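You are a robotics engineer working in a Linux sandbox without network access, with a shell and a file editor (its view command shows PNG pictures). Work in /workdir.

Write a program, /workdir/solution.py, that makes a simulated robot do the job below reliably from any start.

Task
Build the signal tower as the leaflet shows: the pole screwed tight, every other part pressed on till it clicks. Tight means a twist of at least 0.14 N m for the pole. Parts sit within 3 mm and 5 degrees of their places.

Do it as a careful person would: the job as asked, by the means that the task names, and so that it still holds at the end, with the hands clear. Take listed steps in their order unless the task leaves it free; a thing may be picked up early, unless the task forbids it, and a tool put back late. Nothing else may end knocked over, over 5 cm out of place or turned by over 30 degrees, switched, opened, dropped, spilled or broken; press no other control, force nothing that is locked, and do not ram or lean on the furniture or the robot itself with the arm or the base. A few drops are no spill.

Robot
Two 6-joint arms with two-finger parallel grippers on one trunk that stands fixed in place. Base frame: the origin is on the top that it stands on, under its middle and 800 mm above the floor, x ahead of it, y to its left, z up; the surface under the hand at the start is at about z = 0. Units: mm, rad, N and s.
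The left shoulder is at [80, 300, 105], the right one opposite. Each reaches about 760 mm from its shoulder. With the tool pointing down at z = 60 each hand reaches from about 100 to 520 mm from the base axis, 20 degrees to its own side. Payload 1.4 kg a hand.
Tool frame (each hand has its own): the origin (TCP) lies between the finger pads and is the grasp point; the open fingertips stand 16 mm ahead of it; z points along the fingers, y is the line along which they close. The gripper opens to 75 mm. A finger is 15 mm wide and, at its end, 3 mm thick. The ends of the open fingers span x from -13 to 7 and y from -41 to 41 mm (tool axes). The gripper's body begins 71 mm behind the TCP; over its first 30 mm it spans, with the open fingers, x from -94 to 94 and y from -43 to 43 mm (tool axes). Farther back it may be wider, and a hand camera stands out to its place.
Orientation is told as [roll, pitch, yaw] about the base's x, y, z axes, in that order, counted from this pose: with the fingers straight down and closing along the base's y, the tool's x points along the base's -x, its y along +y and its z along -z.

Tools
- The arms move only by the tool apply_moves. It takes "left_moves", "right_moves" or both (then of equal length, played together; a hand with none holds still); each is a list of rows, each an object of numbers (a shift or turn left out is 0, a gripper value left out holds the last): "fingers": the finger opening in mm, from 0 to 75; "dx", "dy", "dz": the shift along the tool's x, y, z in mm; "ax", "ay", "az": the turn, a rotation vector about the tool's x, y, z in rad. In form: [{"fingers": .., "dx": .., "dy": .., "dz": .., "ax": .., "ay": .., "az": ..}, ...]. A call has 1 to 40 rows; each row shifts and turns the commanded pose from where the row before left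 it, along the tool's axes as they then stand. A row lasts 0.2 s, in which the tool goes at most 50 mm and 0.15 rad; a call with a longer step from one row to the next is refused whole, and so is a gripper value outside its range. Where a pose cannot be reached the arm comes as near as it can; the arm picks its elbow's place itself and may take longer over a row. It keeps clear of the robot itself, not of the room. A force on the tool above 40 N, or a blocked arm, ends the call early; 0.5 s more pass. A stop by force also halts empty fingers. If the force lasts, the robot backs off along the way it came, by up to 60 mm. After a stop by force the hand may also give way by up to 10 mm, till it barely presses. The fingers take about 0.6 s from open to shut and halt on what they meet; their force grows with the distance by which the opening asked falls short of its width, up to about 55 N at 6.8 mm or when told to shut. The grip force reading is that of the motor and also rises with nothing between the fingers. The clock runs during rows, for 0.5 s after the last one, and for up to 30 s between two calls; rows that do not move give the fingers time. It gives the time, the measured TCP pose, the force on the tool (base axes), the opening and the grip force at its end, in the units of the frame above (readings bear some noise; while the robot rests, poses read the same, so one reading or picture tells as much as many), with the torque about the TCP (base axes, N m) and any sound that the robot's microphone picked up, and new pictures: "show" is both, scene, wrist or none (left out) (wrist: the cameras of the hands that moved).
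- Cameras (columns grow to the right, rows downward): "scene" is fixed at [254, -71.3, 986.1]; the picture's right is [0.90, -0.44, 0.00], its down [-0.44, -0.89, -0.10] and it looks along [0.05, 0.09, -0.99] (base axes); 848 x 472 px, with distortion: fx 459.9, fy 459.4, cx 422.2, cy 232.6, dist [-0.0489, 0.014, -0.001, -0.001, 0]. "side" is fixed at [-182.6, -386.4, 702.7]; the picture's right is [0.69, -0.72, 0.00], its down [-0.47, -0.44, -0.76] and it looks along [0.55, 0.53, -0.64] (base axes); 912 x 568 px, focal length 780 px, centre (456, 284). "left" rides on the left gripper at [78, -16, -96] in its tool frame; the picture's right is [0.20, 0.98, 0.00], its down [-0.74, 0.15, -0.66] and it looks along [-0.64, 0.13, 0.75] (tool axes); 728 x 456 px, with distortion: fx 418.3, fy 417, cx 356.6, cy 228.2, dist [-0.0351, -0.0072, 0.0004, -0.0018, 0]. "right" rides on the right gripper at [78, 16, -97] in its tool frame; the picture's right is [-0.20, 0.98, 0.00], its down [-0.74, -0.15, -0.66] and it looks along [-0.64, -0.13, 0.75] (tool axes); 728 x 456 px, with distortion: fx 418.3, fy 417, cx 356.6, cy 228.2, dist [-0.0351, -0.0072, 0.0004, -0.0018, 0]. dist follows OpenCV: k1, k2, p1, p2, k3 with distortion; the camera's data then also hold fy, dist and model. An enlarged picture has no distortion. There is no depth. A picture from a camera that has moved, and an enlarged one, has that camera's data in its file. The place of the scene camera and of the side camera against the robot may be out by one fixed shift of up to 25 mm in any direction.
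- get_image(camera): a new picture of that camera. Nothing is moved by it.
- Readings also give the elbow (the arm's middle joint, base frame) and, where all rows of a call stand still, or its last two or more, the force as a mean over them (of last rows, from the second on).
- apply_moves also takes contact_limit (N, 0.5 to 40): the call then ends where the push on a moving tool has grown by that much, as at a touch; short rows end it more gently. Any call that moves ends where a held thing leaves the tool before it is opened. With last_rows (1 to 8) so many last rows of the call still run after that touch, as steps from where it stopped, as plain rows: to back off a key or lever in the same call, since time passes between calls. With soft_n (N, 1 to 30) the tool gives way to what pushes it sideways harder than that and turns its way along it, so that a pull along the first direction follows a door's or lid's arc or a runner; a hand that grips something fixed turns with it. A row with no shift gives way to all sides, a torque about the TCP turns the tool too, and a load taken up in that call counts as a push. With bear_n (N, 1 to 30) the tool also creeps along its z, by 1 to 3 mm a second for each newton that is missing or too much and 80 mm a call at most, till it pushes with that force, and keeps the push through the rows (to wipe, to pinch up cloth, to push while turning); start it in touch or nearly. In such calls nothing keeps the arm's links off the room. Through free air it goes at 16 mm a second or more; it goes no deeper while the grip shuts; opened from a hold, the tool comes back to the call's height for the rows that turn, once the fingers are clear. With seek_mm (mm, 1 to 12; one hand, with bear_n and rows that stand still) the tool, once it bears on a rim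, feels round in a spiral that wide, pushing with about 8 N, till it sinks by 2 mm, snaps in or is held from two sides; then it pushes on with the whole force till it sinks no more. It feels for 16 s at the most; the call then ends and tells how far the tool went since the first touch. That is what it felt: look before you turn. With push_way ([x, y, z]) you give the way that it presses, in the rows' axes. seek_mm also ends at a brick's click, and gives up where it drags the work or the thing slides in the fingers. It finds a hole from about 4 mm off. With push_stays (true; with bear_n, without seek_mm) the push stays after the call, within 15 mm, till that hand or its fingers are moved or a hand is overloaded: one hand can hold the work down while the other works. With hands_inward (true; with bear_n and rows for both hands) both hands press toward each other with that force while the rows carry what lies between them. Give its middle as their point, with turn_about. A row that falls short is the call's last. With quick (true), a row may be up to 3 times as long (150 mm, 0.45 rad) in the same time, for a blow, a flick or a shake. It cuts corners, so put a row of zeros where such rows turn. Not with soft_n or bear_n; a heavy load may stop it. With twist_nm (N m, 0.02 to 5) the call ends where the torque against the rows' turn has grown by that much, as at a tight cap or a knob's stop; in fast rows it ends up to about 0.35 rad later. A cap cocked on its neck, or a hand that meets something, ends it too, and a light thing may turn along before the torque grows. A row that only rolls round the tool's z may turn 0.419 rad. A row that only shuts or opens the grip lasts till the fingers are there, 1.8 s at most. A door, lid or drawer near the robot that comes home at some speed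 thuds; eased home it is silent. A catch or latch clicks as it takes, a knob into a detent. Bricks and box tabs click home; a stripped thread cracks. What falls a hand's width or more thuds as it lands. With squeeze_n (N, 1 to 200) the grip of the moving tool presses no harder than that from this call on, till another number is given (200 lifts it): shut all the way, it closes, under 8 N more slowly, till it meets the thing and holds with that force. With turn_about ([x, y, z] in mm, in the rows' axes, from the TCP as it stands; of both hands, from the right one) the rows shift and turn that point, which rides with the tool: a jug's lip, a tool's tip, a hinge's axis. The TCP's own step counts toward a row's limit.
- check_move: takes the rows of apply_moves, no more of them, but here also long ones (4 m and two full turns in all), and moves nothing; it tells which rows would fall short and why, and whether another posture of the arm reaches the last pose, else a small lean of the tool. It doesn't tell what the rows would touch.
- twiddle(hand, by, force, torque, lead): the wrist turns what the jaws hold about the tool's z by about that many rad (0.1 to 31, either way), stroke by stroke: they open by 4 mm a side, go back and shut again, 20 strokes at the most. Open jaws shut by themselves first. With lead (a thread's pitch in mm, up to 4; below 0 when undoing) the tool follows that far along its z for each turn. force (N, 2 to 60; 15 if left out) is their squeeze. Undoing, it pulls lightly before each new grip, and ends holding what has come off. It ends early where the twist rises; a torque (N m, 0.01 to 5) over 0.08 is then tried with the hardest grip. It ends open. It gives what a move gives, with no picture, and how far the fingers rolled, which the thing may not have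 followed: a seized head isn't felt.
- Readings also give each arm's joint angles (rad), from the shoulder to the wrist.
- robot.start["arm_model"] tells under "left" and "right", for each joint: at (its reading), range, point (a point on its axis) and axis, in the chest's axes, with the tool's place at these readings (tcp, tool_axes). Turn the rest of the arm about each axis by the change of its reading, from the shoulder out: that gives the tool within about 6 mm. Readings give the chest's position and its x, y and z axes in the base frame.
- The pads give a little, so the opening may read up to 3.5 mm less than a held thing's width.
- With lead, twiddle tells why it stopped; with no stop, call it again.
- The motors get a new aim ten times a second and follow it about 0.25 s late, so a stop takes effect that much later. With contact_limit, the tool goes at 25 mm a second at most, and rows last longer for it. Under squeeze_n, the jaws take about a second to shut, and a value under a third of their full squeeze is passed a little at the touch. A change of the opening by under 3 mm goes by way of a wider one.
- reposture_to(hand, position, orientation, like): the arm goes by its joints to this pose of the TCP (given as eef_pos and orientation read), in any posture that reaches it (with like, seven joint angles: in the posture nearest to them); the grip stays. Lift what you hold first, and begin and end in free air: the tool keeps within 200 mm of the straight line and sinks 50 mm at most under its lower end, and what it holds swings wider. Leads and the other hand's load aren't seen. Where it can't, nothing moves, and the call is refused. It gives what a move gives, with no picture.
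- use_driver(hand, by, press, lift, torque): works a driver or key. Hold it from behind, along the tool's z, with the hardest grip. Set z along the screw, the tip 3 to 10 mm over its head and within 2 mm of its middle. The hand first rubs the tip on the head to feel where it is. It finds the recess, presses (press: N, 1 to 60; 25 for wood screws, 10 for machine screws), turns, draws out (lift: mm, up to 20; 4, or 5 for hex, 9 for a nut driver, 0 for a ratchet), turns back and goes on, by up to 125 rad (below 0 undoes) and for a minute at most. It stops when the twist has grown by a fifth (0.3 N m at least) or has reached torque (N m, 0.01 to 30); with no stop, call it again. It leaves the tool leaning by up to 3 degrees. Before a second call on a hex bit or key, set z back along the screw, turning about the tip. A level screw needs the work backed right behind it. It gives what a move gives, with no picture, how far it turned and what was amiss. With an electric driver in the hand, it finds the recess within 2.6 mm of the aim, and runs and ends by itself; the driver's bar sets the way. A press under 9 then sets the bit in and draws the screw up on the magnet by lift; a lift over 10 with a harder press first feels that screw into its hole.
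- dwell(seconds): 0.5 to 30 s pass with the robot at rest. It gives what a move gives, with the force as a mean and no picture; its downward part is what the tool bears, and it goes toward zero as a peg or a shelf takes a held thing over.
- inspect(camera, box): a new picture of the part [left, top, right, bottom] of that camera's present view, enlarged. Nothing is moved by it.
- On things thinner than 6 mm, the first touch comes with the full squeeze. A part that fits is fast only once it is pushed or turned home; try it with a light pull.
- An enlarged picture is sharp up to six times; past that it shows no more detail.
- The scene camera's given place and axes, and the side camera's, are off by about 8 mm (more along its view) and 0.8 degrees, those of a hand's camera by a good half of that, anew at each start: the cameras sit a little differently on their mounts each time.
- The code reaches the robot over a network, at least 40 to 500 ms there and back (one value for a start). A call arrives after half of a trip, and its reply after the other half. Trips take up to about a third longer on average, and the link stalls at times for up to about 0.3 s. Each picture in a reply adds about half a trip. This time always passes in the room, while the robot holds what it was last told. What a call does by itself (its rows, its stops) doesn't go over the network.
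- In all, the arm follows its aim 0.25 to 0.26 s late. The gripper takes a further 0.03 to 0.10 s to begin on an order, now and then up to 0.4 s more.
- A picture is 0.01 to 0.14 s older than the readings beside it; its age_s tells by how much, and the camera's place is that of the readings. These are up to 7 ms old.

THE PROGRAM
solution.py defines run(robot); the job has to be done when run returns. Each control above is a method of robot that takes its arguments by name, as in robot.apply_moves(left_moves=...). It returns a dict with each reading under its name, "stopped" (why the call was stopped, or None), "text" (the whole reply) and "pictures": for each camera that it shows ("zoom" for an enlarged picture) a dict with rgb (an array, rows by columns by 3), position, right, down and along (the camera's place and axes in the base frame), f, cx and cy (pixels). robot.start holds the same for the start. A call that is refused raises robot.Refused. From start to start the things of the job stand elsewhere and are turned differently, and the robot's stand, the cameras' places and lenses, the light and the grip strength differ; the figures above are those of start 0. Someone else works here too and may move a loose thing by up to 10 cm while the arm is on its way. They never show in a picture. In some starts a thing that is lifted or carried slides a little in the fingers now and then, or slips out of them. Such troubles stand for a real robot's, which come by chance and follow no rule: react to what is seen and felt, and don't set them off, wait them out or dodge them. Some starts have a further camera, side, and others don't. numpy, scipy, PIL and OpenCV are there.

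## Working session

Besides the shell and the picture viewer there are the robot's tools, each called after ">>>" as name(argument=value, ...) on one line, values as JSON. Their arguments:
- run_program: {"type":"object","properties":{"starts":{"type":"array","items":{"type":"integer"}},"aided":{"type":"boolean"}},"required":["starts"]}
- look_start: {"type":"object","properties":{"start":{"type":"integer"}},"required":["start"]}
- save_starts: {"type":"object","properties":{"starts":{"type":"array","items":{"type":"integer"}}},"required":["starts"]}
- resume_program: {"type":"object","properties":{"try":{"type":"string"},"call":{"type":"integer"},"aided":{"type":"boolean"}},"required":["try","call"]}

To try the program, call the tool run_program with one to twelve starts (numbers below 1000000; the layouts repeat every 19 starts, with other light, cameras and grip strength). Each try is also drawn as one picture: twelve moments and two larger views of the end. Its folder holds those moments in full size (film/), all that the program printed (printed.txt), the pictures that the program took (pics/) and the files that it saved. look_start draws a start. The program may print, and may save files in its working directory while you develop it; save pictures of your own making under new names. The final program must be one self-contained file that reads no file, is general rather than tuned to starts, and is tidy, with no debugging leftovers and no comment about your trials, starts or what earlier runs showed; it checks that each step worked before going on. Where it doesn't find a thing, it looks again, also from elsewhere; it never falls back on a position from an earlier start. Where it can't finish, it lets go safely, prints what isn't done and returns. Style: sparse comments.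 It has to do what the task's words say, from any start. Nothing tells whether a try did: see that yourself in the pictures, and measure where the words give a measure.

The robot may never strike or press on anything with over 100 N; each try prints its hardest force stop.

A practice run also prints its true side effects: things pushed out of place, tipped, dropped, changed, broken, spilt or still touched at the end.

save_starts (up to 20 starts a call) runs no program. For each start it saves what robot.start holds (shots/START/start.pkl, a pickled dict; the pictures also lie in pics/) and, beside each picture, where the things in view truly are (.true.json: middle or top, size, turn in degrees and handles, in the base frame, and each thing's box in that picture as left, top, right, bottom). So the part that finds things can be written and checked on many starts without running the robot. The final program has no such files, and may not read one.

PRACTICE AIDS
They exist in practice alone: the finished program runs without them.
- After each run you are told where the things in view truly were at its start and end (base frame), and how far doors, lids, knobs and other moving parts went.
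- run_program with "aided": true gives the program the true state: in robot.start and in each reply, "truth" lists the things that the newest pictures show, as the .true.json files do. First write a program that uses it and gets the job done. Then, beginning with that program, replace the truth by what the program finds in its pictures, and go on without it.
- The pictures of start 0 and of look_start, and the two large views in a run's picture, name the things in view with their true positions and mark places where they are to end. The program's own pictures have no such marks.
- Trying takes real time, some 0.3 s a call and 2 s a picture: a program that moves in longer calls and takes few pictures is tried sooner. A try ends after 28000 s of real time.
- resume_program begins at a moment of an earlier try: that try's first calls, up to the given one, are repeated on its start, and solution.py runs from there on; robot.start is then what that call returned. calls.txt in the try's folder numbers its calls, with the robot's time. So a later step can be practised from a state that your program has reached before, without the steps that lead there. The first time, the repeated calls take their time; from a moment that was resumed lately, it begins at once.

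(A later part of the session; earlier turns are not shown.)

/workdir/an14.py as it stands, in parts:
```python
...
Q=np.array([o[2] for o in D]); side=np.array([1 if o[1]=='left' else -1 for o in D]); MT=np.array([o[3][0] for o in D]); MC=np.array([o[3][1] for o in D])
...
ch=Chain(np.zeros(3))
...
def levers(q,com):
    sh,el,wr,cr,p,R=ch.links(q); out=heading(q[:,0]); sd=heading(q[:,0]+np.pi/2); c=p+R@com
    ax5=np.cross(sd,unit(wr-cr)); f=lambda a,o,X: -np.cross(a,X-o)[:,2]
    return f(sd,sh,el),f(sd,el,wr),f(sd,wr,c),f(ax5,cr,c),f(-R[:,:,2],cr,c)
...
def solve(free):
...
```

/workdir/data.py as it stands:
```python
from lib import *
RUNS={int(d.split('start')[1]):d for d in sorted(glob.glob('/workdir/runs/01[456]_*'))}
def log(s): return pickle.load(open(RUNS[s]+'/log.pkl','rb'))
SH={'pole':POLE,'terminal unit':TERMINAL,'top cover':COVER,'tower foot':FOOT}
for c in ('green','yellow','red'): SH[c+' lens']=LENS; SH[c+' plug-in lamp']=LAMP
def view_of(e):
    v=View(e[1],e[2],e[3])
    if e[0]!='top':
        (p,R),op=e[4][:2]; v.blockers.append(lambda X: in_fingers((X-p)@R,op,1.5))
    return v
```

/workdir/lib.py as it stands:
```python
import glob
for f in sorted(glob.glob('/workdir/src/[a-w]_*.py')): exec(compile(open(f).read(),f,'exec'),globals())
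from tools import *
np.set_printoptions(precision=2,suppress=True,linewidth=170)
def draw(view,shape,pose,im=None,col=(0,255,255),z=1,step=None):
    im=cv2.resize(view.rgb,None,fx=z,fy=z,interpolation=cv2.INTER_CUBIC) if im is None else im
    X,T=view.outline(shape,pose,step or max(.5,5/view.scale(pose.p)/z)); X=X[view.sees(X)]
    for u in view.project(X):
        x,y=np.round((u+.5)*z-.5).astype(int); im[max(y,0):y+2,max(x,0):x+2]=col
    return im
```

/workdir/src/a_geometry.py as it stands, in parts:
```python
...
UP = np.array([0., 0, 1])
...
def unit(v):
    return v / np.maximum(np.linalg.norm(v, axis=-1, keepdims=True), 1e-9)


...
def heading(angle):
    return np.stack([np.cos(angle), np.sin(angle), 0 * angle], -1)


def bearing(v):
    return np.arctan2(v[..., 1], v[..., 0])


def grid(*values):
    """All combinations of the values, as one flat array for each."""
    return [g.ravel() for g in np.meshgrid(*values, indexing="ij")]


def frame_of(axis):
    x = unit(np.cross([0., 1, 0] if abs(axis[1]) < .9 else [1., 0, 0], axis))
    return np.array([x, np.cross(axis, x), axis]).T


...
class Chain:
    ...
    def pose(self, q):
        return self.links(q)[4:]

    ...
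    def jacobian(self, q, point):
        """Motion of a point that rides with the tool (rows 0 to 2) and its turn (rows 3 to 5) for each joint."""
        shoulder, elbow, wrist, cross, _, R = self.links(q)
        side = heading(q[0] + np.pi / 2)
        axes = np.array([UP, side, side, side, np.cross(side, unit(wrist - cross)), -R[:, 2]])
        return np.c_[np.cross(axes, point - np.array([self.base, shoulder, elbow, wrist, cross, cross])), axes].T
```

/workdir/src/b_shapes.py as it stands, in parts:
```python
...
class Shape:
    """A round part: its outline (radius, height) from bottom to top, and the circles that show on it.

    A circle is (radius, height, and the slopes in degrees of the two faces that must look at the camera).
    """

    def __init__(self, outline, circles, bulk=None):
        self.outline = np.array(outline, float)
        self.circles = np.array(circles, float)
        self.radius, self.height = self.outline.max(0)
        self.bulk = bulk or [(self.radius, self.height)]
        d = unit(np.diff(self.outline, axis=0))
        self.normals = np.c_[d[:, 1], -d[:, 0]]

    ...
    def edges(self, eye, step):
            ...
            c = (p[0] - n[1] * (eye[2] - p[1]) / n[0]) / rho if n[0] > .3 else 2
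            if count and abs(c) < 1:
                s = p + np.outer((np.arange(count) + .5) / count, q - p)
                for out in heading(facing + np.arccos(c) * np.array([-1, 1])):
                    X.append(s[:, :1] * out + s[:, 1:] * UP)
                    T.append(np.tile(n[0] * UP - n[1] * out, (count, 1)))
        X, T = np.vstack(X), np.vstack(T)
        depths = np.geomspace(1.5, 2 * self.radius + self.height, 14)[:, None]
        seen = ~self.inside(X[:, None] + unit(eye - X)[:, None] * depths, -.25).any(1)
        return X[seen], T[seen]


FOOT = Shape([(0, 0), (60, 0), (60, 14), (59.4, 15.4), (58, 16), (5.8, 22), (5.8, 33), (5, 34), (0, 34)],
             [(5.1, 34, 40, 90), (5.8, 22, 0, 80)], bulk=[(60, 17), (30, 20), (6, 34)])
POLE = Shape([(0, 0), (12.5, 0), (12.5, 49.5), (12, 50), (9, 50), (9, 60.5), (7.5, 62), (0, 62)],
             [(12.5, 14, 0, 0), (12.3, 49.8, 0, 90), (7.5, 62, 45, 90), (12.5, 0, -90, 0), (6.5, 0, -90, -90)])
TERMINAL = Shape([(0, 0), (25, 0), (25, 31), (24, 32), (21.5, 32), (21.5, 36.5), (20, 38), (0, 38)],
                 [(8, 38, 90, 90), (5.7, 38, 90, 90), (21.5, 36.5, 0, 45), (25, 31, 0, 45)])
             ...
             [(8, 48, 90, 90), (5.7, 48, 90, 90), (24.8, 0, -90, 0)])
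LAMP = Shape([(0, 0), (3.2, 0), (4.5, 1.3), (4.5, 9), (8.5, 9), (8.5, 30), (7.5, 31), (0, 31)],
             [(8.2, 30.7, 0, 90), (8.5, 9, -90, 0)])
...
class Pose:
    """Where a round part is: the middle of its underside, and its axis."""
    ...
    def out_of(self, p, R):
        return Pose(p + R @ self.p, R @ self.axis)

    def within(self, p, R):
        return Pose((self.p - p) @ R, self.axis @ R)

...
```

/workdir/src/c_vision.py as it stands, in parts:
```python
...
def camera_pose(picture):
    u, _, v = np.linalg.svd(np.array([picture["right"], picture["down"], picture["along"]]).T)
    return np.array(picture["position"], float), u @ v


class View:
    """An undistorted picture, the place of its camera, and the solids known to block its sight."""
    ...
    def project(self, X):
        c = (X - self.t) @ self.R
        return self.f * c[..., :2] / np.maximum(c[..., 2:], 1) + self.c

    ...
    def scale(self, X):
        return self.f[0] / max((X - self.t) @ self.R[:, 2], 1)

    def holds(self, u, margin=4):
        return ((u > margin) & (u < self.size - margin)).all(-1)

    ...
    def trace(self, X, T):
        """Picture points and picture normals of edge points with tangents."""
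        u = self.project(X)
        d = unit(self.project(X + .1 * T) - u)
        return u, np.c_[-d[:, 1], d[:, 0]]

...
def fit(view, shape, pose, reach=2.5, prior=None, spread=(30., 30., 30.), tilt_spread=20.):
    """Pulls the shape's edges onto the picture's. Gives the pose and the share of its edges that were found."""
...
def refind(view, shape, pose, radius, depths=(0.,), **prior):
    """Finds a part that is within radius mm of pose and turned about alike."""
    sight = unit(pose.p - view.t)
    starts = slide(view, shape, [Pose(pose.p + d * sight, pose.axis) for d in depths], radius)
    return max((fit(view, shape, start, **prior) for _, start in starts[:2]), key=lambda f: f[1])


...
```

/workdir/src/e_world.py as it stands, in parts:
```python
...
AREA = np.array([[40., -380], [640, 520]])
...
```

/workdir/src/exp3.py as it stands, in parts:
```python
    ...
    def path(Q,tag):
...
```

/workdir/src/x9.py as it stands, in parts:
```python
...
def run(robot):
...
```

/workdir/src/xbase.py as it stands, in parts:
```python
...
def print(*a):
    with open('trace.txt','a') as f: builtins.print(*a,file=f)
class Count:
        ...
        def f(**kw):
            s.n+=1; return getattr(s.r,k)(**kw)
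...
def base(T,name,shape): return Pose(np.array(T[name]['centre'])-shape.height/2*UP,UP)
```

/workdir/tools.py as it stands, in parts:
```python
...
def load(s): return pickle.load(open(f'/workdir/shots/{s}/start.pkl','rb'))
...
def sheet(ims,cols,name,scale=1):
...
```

View /workdir/v/a.png

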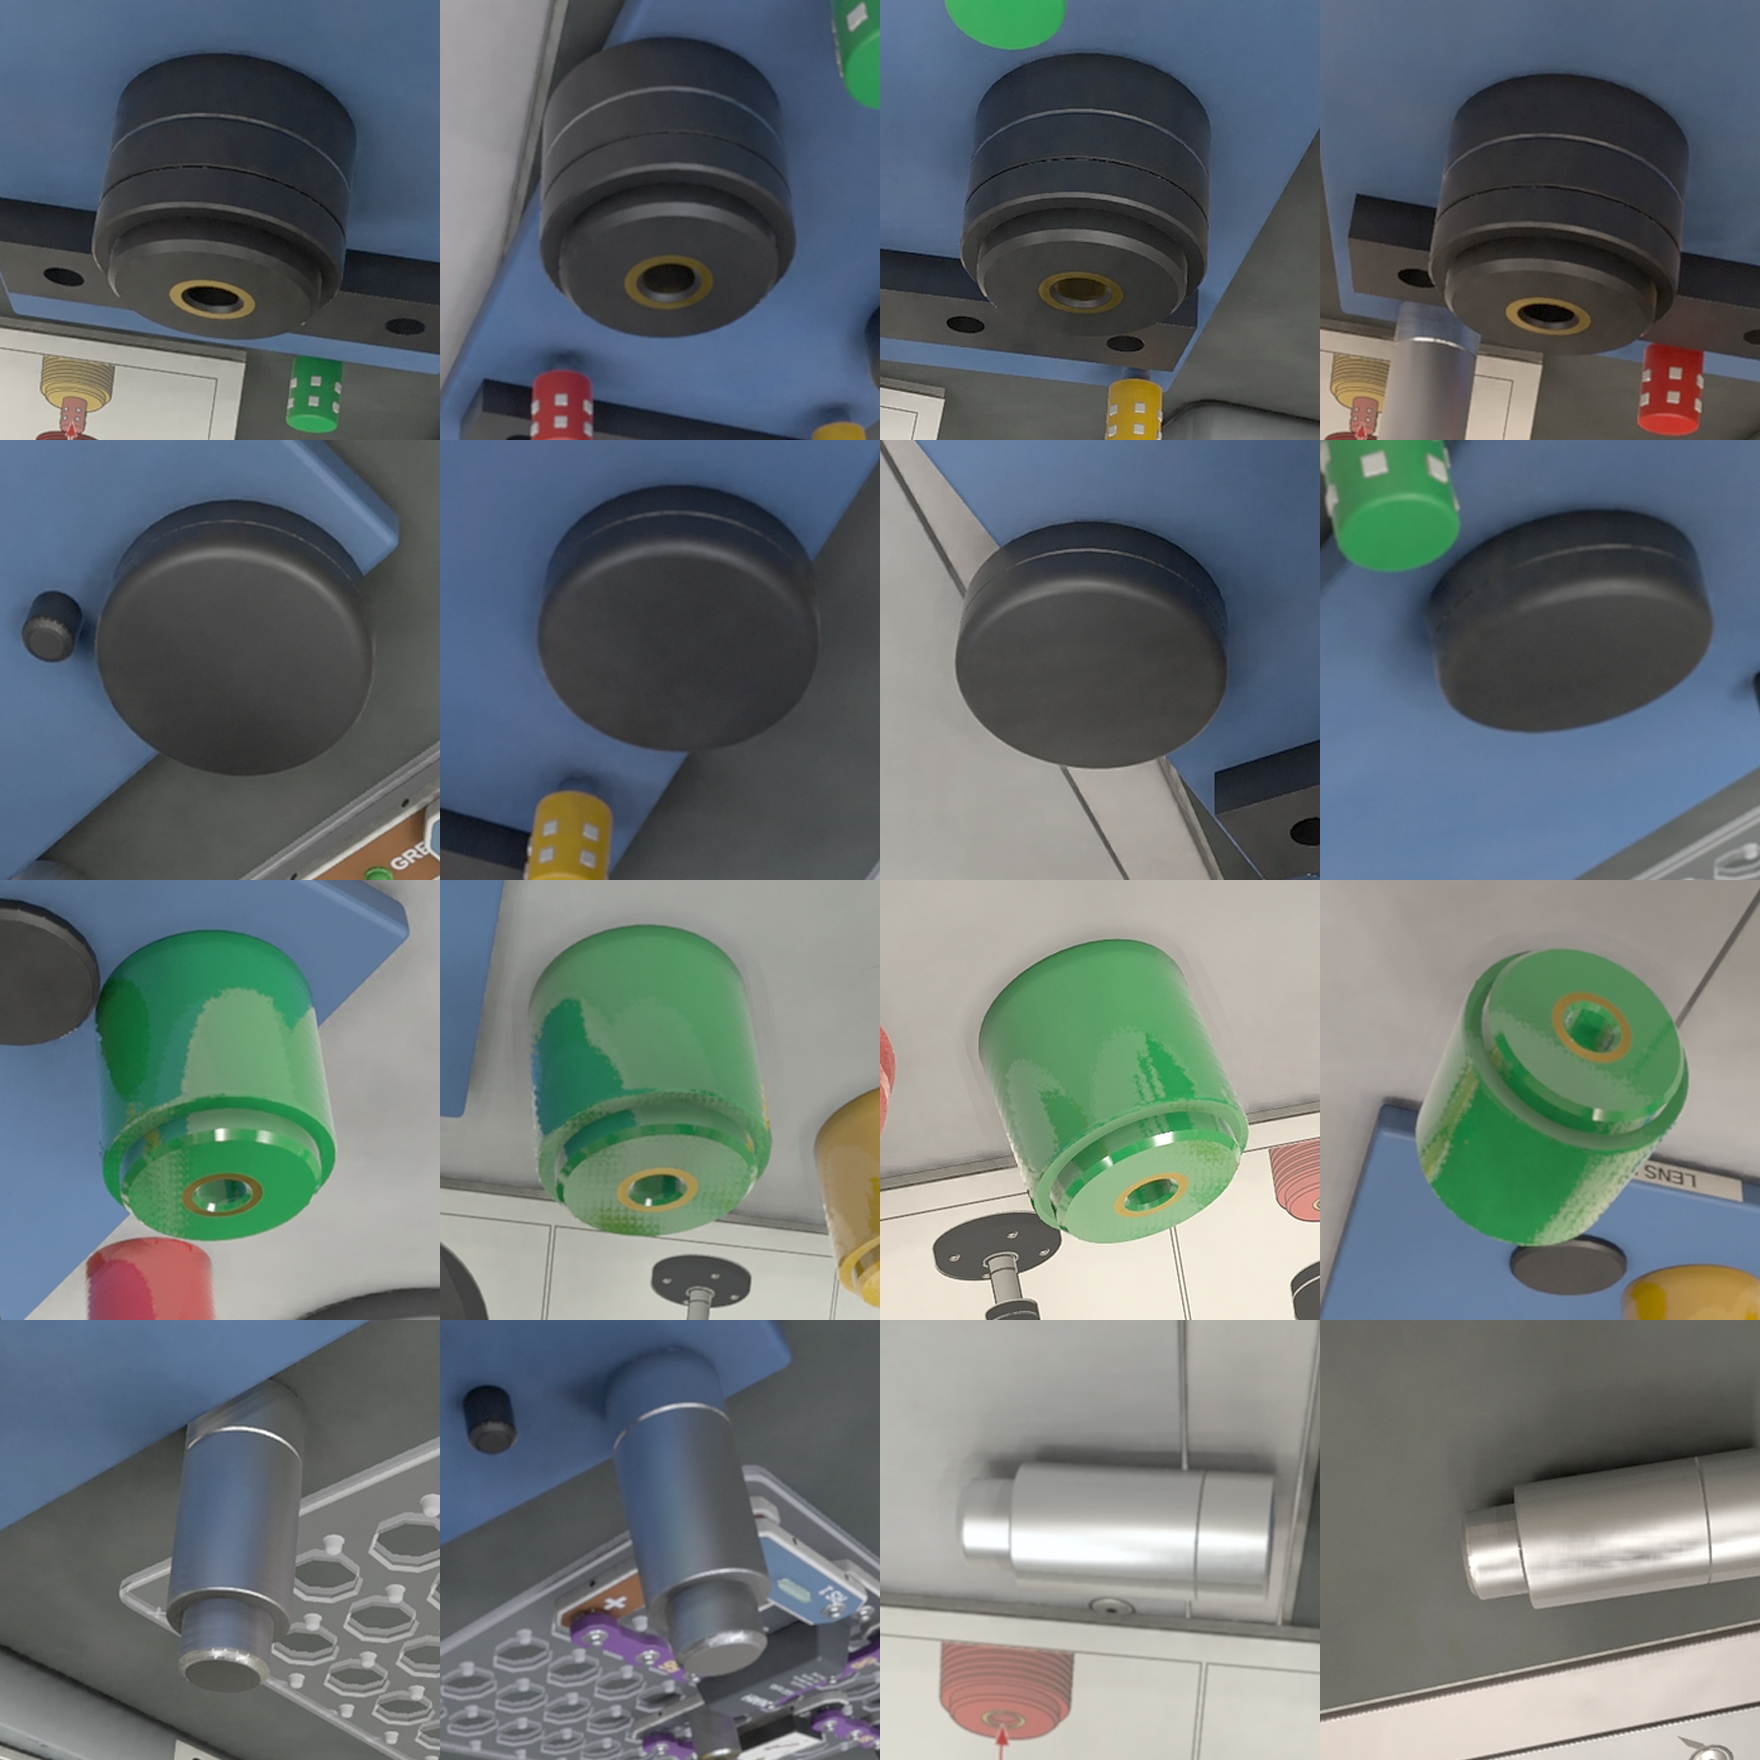

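```bash
cd /workdir && cat > an17.py <<'E'
# collects fitted views of upright parts
from data import *
out={}
for s in sorted(RUNS):
    L=log(s); T=L[0][4][0]
    for i,e in enumerate(L):
        n='tower foot' if e[0]=='cal' else e[0]
        if n=='top' or n not in T or T[n]['tilt']>1 or s==14 or (s==13 and n=='top cover'): continue
        sh=SH[n]; v=view_of(e); g=Pose(np.array(T[n]['centre'])-sh.height/2*UP,UP)
        if sh is FOOT and len(out.get('FOOT',[]))>90: continue
        P,sc=refind(v,sh,g,50 if sh is FOOT else 22,(-14,-7,0,7,14) if sh is FOOT else (-6,0,6),tilt_spread=3.)
        k=[k for k in('FOOT','POLE','TERMINAL','LENS','LAMP','COVER') if globals()[k] is sh][0]
        out.setdefault(k,[]).append((s,i,P.p,P.axis,sc,P.p-g.p))
pickle.dump(out,open('fits.pkl','wb'))
for k,o in out.items(): print(k,len(o),np.percentile([x[4] for x in o],[0,10,50,90]),np.percentile([np.linalg.norm(x[5]) for x in o],[50,90,100]))
E
time python3 an17.py
cat > an18.py <<'E'
from data import *
import sys
FITS=pickle.load(open('fits.pkl','rb')); LOGS={}
def views(k,lo=.55,n=60):
    out=[]
    for s,i,p,a,sc,d in FITS[k]:
        if sc<lo or len(out)>=n: continue
        if s not in LOGS: LOGS[s]=log(s)
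        out.append([view_of(LOGS[s][i]),Pose(p,a)])
    return out
def hough(k,sh,V,step=.15):
    r,z=np.meshgrid(np.arange(0,sh.radius+3,step),np.arange(sh.height+3,-3,-step)); maps=[]
    for rng in ((0,1.3),(np.pi-1.3,np.pi)):
        H=np.zeros(r.shape); W=H+1e-3
        for v,P in V:
            F=frame_of(P.axis); e=(v.t-P.p)@F; f=bearing(e); gx,gy=cv2.Sobel(v.tone,-1,1,0)/8,cv2.Sobel(v.tone,-1,0,1)/8
            for a in np.r_[np.linspace(*rng,6),-np.linspace(*rng,6)]:
                o=F@heading(np.array(f+a)); X=P.p+r[...,None]*o+z[...,None]*P.axis; u=v.project(X).astype(np.float32)
                t=unit(v.project(X+.1*np.cross(P.axis,o))-u); g=np.linalg.norm(cv2.remap(gx,u,None,1)*t[...,1:]-cv2.remap(gy,u,None,1)*t[...,:1],axis=-1)
                H+=g/(g+.25); W+=1
        m=H/W; m=cv2.applyColorMap(np.clip(255*(m-m.min())/(m.max()-m.min()),0,255).astype(np.uint8),cv2.COLORMAP_TURBO)[...,::-1].copy()
        m=cv2.resize(m,None,fx=2,fy=2); f=lambda a: np.c_[a[:,0]/step*2+.5,(sh.height+3-a[:,1])/step*2+.5].round().astype(np.int32)
        cv2.polylines(m,[f(sh.outline)],False,(0,0,0),1)
        for u in f(sh.circles): cv2.circle(m,tuple(map(int,u)),4,(255,255,255),1)
        maps.append(m)
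    return np.hstack(maps)
if __name__=='__main__':
    ims=[]
    for k in sys.argv[1:]:
        sh=globals()[k]; V=views(k,n=40)
        for x in V: x[1]=fit(x[0],sh,x[1],reach=1.,tilt_spread=3.)[0]
        ims.append(hough(k,sh,V))
    sheet(ims,2,'v/a.png')
E
time python3 an18.py TERMINAL LENS COVER LAMP
```

```text
FOOT 91 [0.63 0.83 0.92 0.95] [11.22 20.16 26.95]
POLE 26 [0.72 0.82 0.86 0.91] [ 6.35 16.09 19.56]
TERMINAL 28 [0.66 0.7  0.72 0.77] [ 7.01 18.14 20.7 ]
COVER 22 [0.51 0.64 0.71 0.84] [ 9.13 18.93 20.33]
LAMP 86 [0.68 0.77 0.87 0.94] [ 5.96 18.66 24.76]
LENS 84 [0.55 0.62 0.67 0.75] [ 5.2   9.94 15.3 ]
real	1m12.866s
user	1m12.812s
sys	0m1.061s

real	1m30.541s
user	1m23.167s
sys	0m2.973s
```

View /workdir/v/a.png

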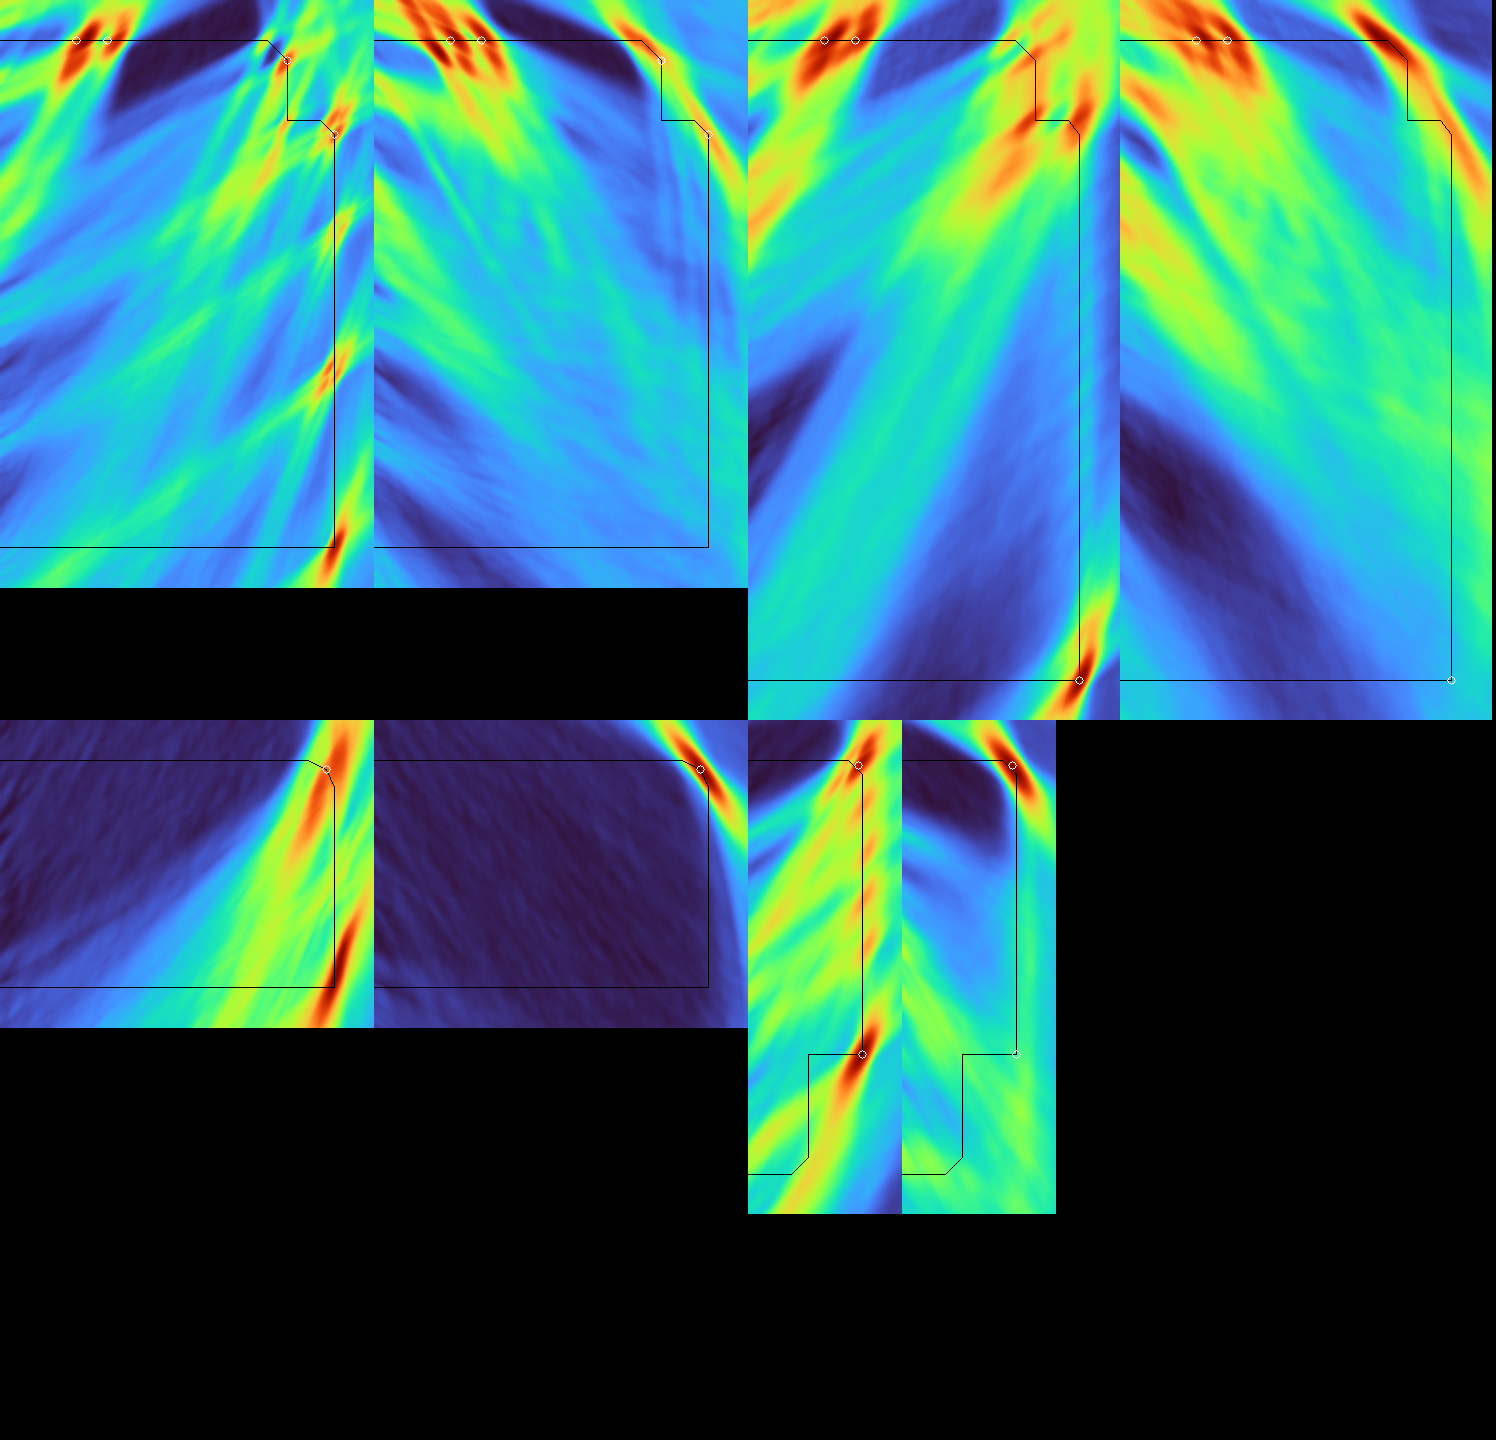

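```bash
cd /workdir && python3 - <<'E'
s=open('src/b_shapes.py').read()
a=s.index('TERMINAL = Shape'); b=s.index('LAMP = Shape')
s=s[:a]+'''SOCKET = [(9, 0, 90, 90), (6.3, 0, 90, 90), (21.2, -1.5, 0, 45)]
TERMINAL = Shape([(0, 0), (25, 0), (25, 31), (24, 32), (21.2, 32), (21.2, 36.5), (19.7, 38), (0, 38)],
                 [*np.add(SOCKET, [0, 38, 0, 0]), (25, 31, 0, 45), (25, 13, 0, 0), (25, 24, 0, 0)])
LENS = Shape([(0, 0), (25, 0), (25, 42), (21.2, 42), (21.2, 46.5), (19.7, 48), (0, 48)],
             [*np.add(SOCKET, [0, 48, 0, 0]), (25, 42, 0, 90), (21.2, 42, 0, 90), (25, 0, -90, 0)])
'''+s[b:]
open('src/b_shapes.py','w').write(s)
E
sed -i 's/V=views(k,n=40)/V=views(k,n=24)/' an18.py; time python3 an18.py FOOT POLE
```

```text
real	0m43.411s
user	0m42.938s
sys	0m2.173s
```

View /workdir/v/a.png

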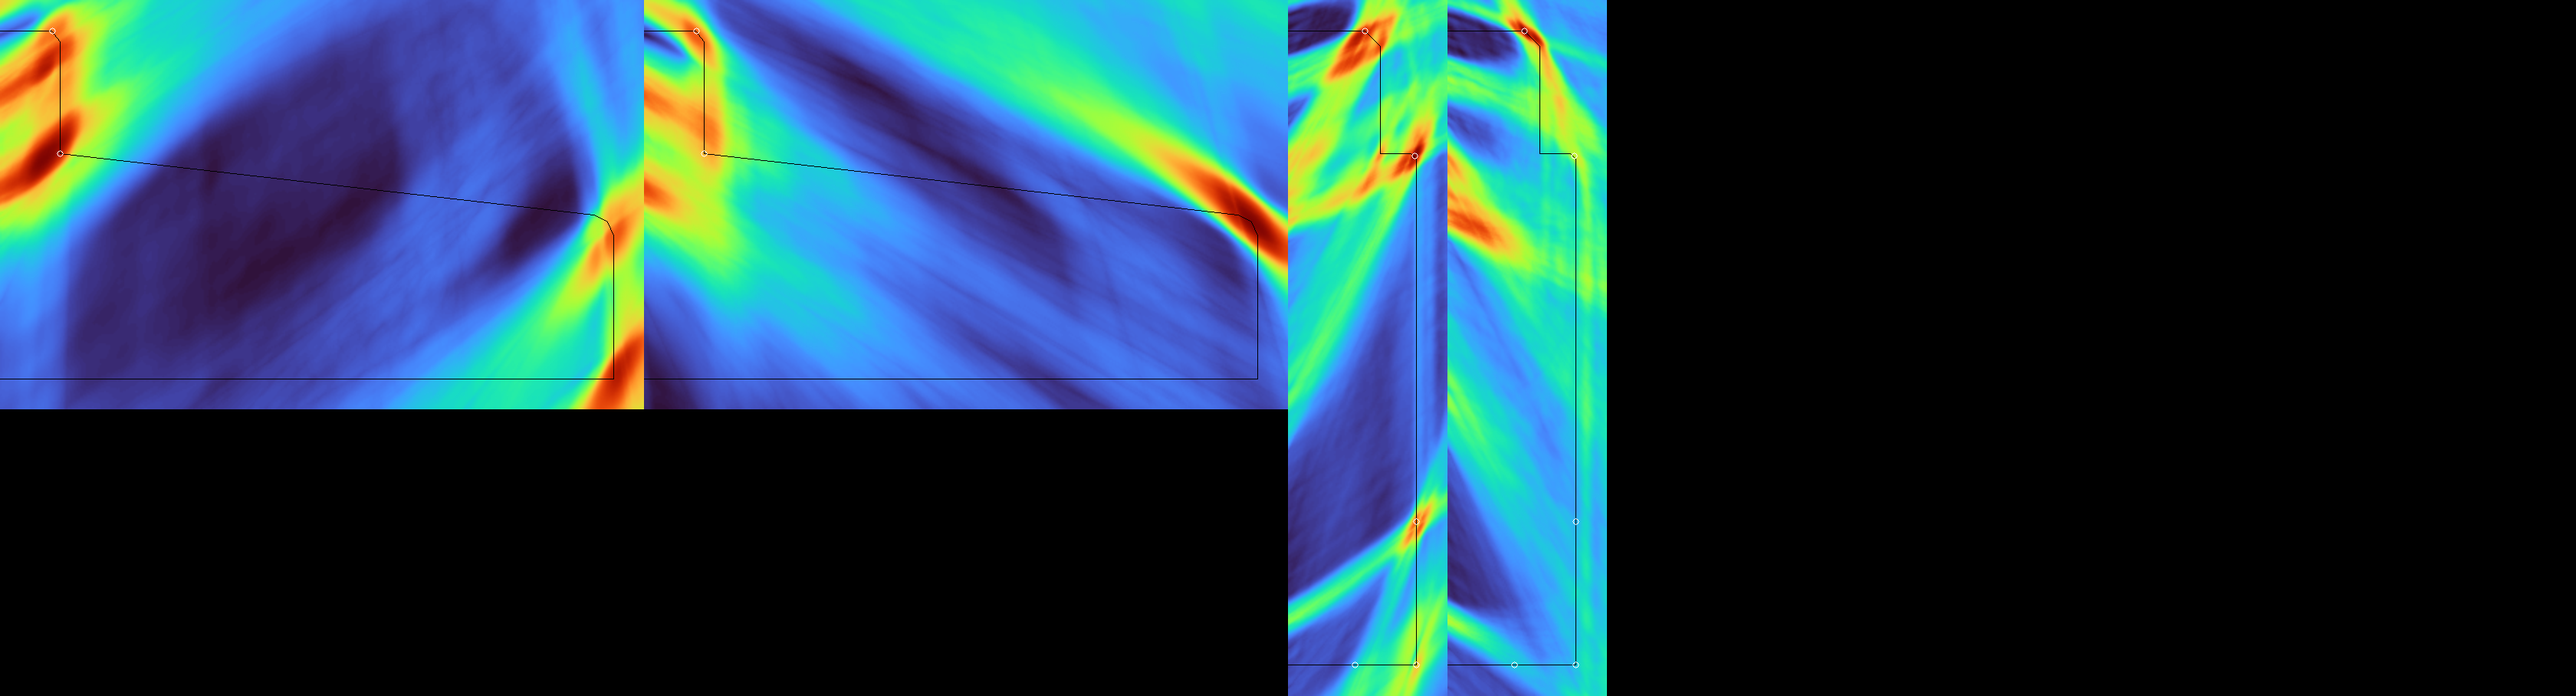

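```bash
cd /workdir && cp cal.pkl cal0.pkl && cat > an19.py <<'E'
from data import *
import sys,subprocess
D=pickle.load(open('cal0.pkl','rb')); V=[]
for s in sorted(RUNS):
    if s!=14: V+=[view_of(e) for e in log(s) if e[0]=='cal']
class S2(Shape):
    hem=-1
    def edges(s,eye,step):
        X,T=Shape.edges(s,eye,step); k=X[:,2]>s.hem; return X[k],T[k]
O=[(0, 0), (60, 0), (60, 14), (59.4, 15.4), (58, 16), (5.5, 22), (5.5, 33), (4.8, 34), (0, 34)]
for name,circ,hem in (('crease+bottom',[(60,14.2,0,80)],-1),('crease',[(60,14.2,0,80)],1),('crease2',[(59.6,15,0,80)],1)):
    sh=S2(O,[(4.8, 34, 40, 90), (5.3, 22, 0, 80)]+circ); sh.hem=hem; out=[]
    for o,v in zip(D,V):
        P,sc=fit(v,sh,Pose(o[4],o[5]).out_of(v.t,v.R),reach=2.); w=P.within(v.t,v.R); out.append(o[:4]+(w.p,w.axis,o[6])+o[7:])
    pickle.dump(out,open('cal.pkl','wb')); print('=====',name,flush=True)
    subprocess.run(['python3','-c','from an14 import *\nfor f in ([],[9,18,19],[0,1,2,3,4,5,6,7],[8,9,18,19]): solve(f)'])
E
time python3 an19.py
```

```text
===== crease+bottom
[] cost 4284 rms [1.38 1.11 1.19] [0.7 0.5] tip [1.09 0.79 1.84]
  g [] 
  sd []
  mean [-0.06 -0.13  0.76 -0.6   0.06 -0.07] [ 0.19 -1.18  1.66] [-0.43  0.09  0.15] -2.128763737345673
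  std  [1.23 0.49 0.88 1.92 1.77 1.72] [2.72 2.53 6.26] [0.42 0.25 0.32] 2.1042219758239513
[9, 18, 19] cost 3171 rms [1.34 1.08 1.12] [0.5  0.42] tip [1.08 0.76 1.85]
  g [-0.9  -1.08 -1.16] 
  sd [0.16 0.1  0.31]
  mean [-0.04  0.27  0.3  -0.24  0.04 -0.09] [ 0.39 -0.49  0.08] [-0.17  0.07  0.09] -0.6294369655242998
  std  [1.21 0.49 0.85 1.91 1.76 1.7 ] [2.75 2.53 6.3 ] [0.37 0.26 0.36] 2.1688220084868375
[0, 1, 2, 3, 4, 5, 6, 7] cost 3371 rms [1.35 1.29 1.08] [0.5 0.4] tip [1.   0.77 1.89]
  g [-0.13 -0.37 -1.22  1.04  0.89 -0.46 -1.51  4.22] 
  sd [0.04 0.24 0.15 0.23 0.16 0.14 0.08 0.69]
  mean [-0.04  0.61 -0.4  -1.02  0.02 -0.11] [ 0.26 -0.18  1.31] [-0.54  0.09  0.14] -2.3512261076142926
  std  [1.22 0.49 0.87 1.93 1.75 1.68] [2.79 2.43 6.19] [0.39 0.26 0.34] 2.1062215690325545
[8, 9, 18, 19] cost 3077 rms [1.25 1.03 1.17] [0.49 0.41] tip [1.09 0.73 1.95]
  g [-3.86 -0.83 -1.02 -1.11] 
  sd [0.44 0.16 0.1  0.31]
  mean [-0.05  0.15 -0.41  0.53  0.05 -0.1 ] [ 0.4  -0.38  0.5 ] [-0.16  0.07  0.08] -0.9018946882159542
  std  [1.21 0.49 0.84 1.9  1.76 1.71] [2.75 2.54 6.43] [0.37 0.27 0.35] 2.1130805467502594
===== crease
[] cost 4271 rms [1.42 1.17 1.17] [0.68 0.51] tip [1.09 0.78 1.92]
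  g [] 
  sd []
  mean [-0.06 -0.13  0.74 -0.56  0.08 -0.07] [ 0.29 -1.02  0.89] [-0.39  0.07  0.11] -1.893471131417975
  std  [1.24 0.5  0.88 1.91 1.78 1.66] [2.68 2.58 6.05] [0.41 0.25 0.28] 1.9260663040549173
[9, 18, 19] cost 3254 rms [1.35 1.12 1.13] [0.48 0.44] tip [1.02 0.76 1.94]
  g [-1.17 -1.15 -0.74] 
  sd [0.15 0.1  0.31]
  mean [-0.05  0.26  0.3  -0.23  0.06 -0.08] [ 0.46 -0.54 -1.03] [-0.14  0.05  0.06] -0.02686343023494725
  std  [1.22 0.51 0.86 1.9  1.77 1.64] [2.7  2.56 6.08] [0.36 0.26 0.33] 1.9603789686150646
[0, 1, 2, 3, 4, 5, 6, 7] cost 3477 rms [1.33 1.3  1.12] [0.5  0.43] tip [0.97 0.74 2.01]
  g [-0.15 -0.39 -1.28  0.97  0.74 -0.15 -1.32  5.38] 
  sd [0.04 0.24 0.16 0.23 0.17 0.14 0.08 0.7 ]
  mean [-0.05  0.66 -0.41 -0.91  0.04 -0.11] [ 0.36 -0.07  0.72] [-0.45  0.07  0.1 ] -2.1132517815550926
  std  [1.23 0.49 0.86 1.93 1.77 1.63] [2.74 2.51 5.97] [0.4  0.25 0.3 ] 1.8939052540831873
[8, 9, 18, 19] cost 3155 rms [1.26 1.08 1.17] [0.47 0.44] tip [1.01 0.73 2.04]
  g [-3.84 -1.11 -1.09 -0.7 ] 
  sd [0.44 0.16 0.1  0.31]
  mean [-0.05  0.15 -0.4   0.54  0.06 -0.1 ] [ 0.47 -0.43 -0.61] [-0.13  0.06  0.05] -0.2903470749924501
  std  [1.22 0.5  0.84 1.89 1.77 1.65] [2.7  2.58 6.22] [0.37 0.26 0.33] 1.8990056733793903
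===== crease2
[] cost 3378 rms [1.4  1.11 1.11] [0.57 0.36] tip [1.2  0.69 1.77]
  g [] 
  sd []
  mean [-0.05  0.02  0.46 -0.31  0.06 -0.09] [ 0.33 -0.61  0.6 ] [-0.27  0.06  0.1 ] -1.5100876453556722
  std  [1.23 0.53 0.88 1.93 1.77 1.67] [2.75 2.56 6.35] [0.39 0.25 0.27] 2.0460656317956576
[9, 18, 19] cost 3056 rms [1.35 1.09 1.09] [0.48 0.38] tip [1.17 0.69 1.79]
  g [-0.84 -0.88  0.49] 
  sd [0.15 0.1  0.31]
  mean [-0.05  0.26  0.21 -0.13  0.06 -0.07] [ 0.38 -0.57 -0.75] [-0.16  0.06  0.08] -0.20735199631901052
  std  [1.21 0.53 0.87 1.93 1.76 1.66] [2.78 2.58 6.37] [0.37 0.26 0.31] 2.0608176914247553
[0, 1, 2, 3, 4, 5, 6, 7] cost 2919 rms [1.21 1.2  1.07] [0.48 0.34] tip [1.12 0.68 1.81]
  g [-0.06 -0.07 -1.01  0.62  0.81 -0.04 -0.69  4.  ] 
  sd [0.04 0.24 0.16 0.23 0.17 0.14 0.08 0.7 ]
  mean [-0.04  0.28 -0.39 -0.47  0.03 -0.12] [ 0.34 -0.04  0.55] [-0.27  0.07  0.11] -1.6127542402354655
  std  [1.22 0.5  0.85 1.94 1.76 1.64] [2.81 2.5  6.28] [0.39 0.25 0.29] 2.013507700126023
[8, 9, 18, 19] cost 2966 rms [1.27 1.05 1.13] [0.48 0.38] tip [1.17 0.66 1.89]
  g [-3.7  -0.79 -0.82  0.52] 
  sd [0.44 0.16 0.1  0.31]
  mean [-0.05  0.15 -0.47  0.61  0.06 -0.09] [ 0.4  -0.46 -0.38] [-0.15  0.06  0.08] -0.4405481637443528
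  std  [1.21 0.54 0.86 1.92 1.77 1.66] [2.77 2.6  6.51] [0.37 0.26 0.3 ] 2.0131559831680867
real	1m3.860s
user	1m10.:00s
sys	0m3.638s
```

```bash
cd /workdir && cat > an20.py <<'E'
import re,os
import an14
from an14 import *
DQ={}
for s,d in RUNS.items():
    f=d+'/trace.txt' if os.path.exists(d+'/trace.txt') else d+'/printed.txt'
    DQ[s]=[np.array(re.search(r'dq \[(.*?)\]',l).group(1).split(),float) for l in open(f) if l.startswith('cal ')]
A=pickle.load(open('cal.pkl','rb')); cnt={}; dq=[]
for o in A:
    i=cnt.get(o[0],0); cnt[o[0]]=i+1
    if o[6]>.8: dq.append(DQ[o[0]][i])
dq=np.array(dq); free=[9,18]
x,a,b,P=solve(free)
# regress residuals on joint-space features
J=np.array([ch.jacobian(q,ch.pose(q)[0]*0+f-bs) for q,f,bs in zip(Q+P[gi,:6],FT,base)])[:,:5]; W=np.array([1/.8]*3+[200.]*2); r=np.c_[a,b]*W; J=J*W[:,None]
lv=np.c_[np.zeros(N),np.array(levers(Q,np.array([-25,0,-95.]))).T]
for name,f in (('sign dq',np.tanh(dq/4)),('dq',dq/10),('sign grav',np.tanh(lv/5)),('q',Q),('sin2q',np.sin(2*Q)),('cos2q',np.cos(2*Q))):
    f=f-np.array([f[gi==g].mean(0) for g in gi]); M=(J*f[:,None,:]).reshape(-1,6); c,*_=np.linalg.lstsq(M,-r.ravel(),rcond=None)
    print(name,1000*c,round((r**2).sum()),round(((r.ravel()+M@c)**2).sum()))
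ray=np.array([unit(FT[i]-base[i]-ch.pose(Q[i])[0]-ch.pose(Q[i])[1]@MT[i]) for i in range(N)]); al=(a*ray).sum(1); print('along',al.std(),'across',np.sqrt(((a**2).sum(1)-al**2).mean()/2))
E
python3 an20.py
```

```text
[9, 18] cost 3050 rms [1.35 1.09 1.09] [0.48 0.39] tip [1.16 0.69 1.8 ]
  g [-0.85 -0.74] 
  sd [0.15 0.05]
  mean [-0.05  0.25  0.22 -0.13  0.06 -0.08] [ 0.38 -0.54 -0.74] [-0.15  0.06  0.08] -0.20316329583730328
  std  [1.21 0.54 0.87 1.93 1.76 1.66] [2.78 2.57 6.36] [0.37 0.26 0.31] 2.0600301957744236
sign dq [-0.85  0.4  -0.23 -1.8   0.58 -2.12] 2635 2497
dq [-0.81  0.06 -0.4  -1.65  0.63 -2.02] 2635 2504
sign grav [ 0.    0.83  0.    2.08 -0.33 -0.01] 2635 2445
q [ 0.85  1.06 -1.41 -3.61  1.2  -1.81] 2635 2547
sin2q [ 1.97  0.71  0.08  3.35  0.53 -1.69] 2635 2542
cos2q [-0.34 -2.15 -0.98  1.29  0.03 -0.51] 2635 2613
along 0.9002420230669176 across 1.3010121111586144
```

```bash
cd /workdir && python3 - <<'E'
s=open('src/b_shapes.py').read()
a=s.index('FOOT = Shape'); b=s.index('POLE = Shape')
s=s[:a]+'''FOOT = Shape([(0, 0), (60, 0), (60, 14), (59.4, 15.4), (58, 16), (5.5, 22), (5.5, 33), (4.8, 34), (0, 34)],
             [(4.8, 34, 40, 90), (5.3, 22, 0, 80), (59.6, 15, 0, 80)], bulk=[(60, 17), (30, 20), (6, 34)], shaded=1)
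'''+s[b:]
s=s.replace('''look at the camera).
    """''','''look at the camera).
    Edges lower than shaded are lost in the part's shadow.
    """''').replace('circles, bulk=None):','circles, bulk=None, shaded=-1):').replace("        self.bulk = bulk or","        self.shaded = shaded\n        self.bulk = bulk or")
s=s.replace("-.25).any(1)\n","-.25).any(1) & (X[:, 2] > self.shaded)\n")
open('src/b_shapes.py','w').write(s)
E
cat > src/f_survey.py <<'E'


# ---------------------------------------------------------------- the table from above

def top_view(robot, camera="scene", scale=1.25):
    """Enlarged pictures of a fixed camera, joined into one that looks straight down with x up and y to the left."""
    plain = robot.get_image(camera=camera)["pictures"][camera]
    whole = View(plain, *camera_pose(plain))
    x, y = np.meshgrid(*(np.arange(high, low, -1 / scale) for low, high in AREA.T), indexing="ij")
    X = np.dstack([x, y, 0 * x])
    u = whole.project(X)
    shown = whole.holds(u, 1)
    coarse = cv2.remap(whole.rgb, u.astype(np.float32), None, cv2.INTER_LINEAR)
    low, high = u[shown].min(0), u[shown].max(0)
    counts = np.ceil((high - low) / whole.size / whole.scale(X[shown].mean(0)) * scale - .15).astype(int)
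    total, weight = coarse * 1e-3, np.full(x.shape + (1,), 1e-3)
    for corner in np.transpose(grid(*map(range, counts))):
        box = np.clip(low + (high - low) / counts * [corner, corner + 1] + [[-8], [8]], 0, whole.size)
        picture = robot.inspect(camera=camera, box=box.round().ravel().tolist())["pictures"]["zoom"]
        tile = View(picture, *camera_pose(picture))
        u = tile.project(X)
        depth = np.clip(np.minimum(u, tile.size - 1 - u).min(-1) - 2, 0, 40) * shown
        if depth.any():
            fine = cv2.remap(tile.rgb, u.astype(np.float32), None, cv2.INTER_LINEAR)
            gain = np.median((coarse[depth > 0] + 1.) / (fine[depth > 0] + 1.), 0)
            total, weight = total + fine * gain * depth[..., None] ** 2, weight + depth[..., None] ** 2
    cy, cx = (AREA[1] - whole.t[:2]) * scale
    picture = dict(rgb=np.clip(total / weight, 0, 255).astype(np.uint8), f=scale * whole.t[2], cx=cx, cy=cy)
    return View(picture, whole.t, np.array([[0., -1, 0], [-1, 0, 0], [0, 0, -1]]))
E
cat > an21.py <<'E'
from data import *
import os
class Fake:
    def __init__(s,raw): s.raw=raw
    def get_image(s,camera): return {'pictures':{camera:s.raw[0]}}
    def inspect(s,camera,box):
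        w=View(s.raw[0],*camera_pose(s.raw[0])); d=unit(w.ray(np.array(box).reshape(2,2).mean(0)))
        return {'pictures':{'zoom':max(s.raw[1:],key=lambda p:d@camera_pose(p)[1][:,2])}}
out={}
for s,d in RUNS.items():
    e=log(s)[0]; v=top_view(Fake(pickle.load(open(d+'/raw.pkl','rb')))) if os.path.exists(d+'/raw.pkl') else view_of(e)
    out[s]=(dict(rgb=v.rgb,f=v.f[0],cx=v.c[0],cy=v.c[1]),v.t,v.R,e[4][0])
pickle.dump(out,open('tops.pkl','wb'))
sheet([out[s][0]['rgb'] for s in (0,2,3,5,6,7,8,10,11,12,13,14,16,17,18)],3,'v/a.png',.55)
E
time python3 an21.py
```

```text
real	0m45.285s
user	0m40.167s
sys	0m2.638s
```

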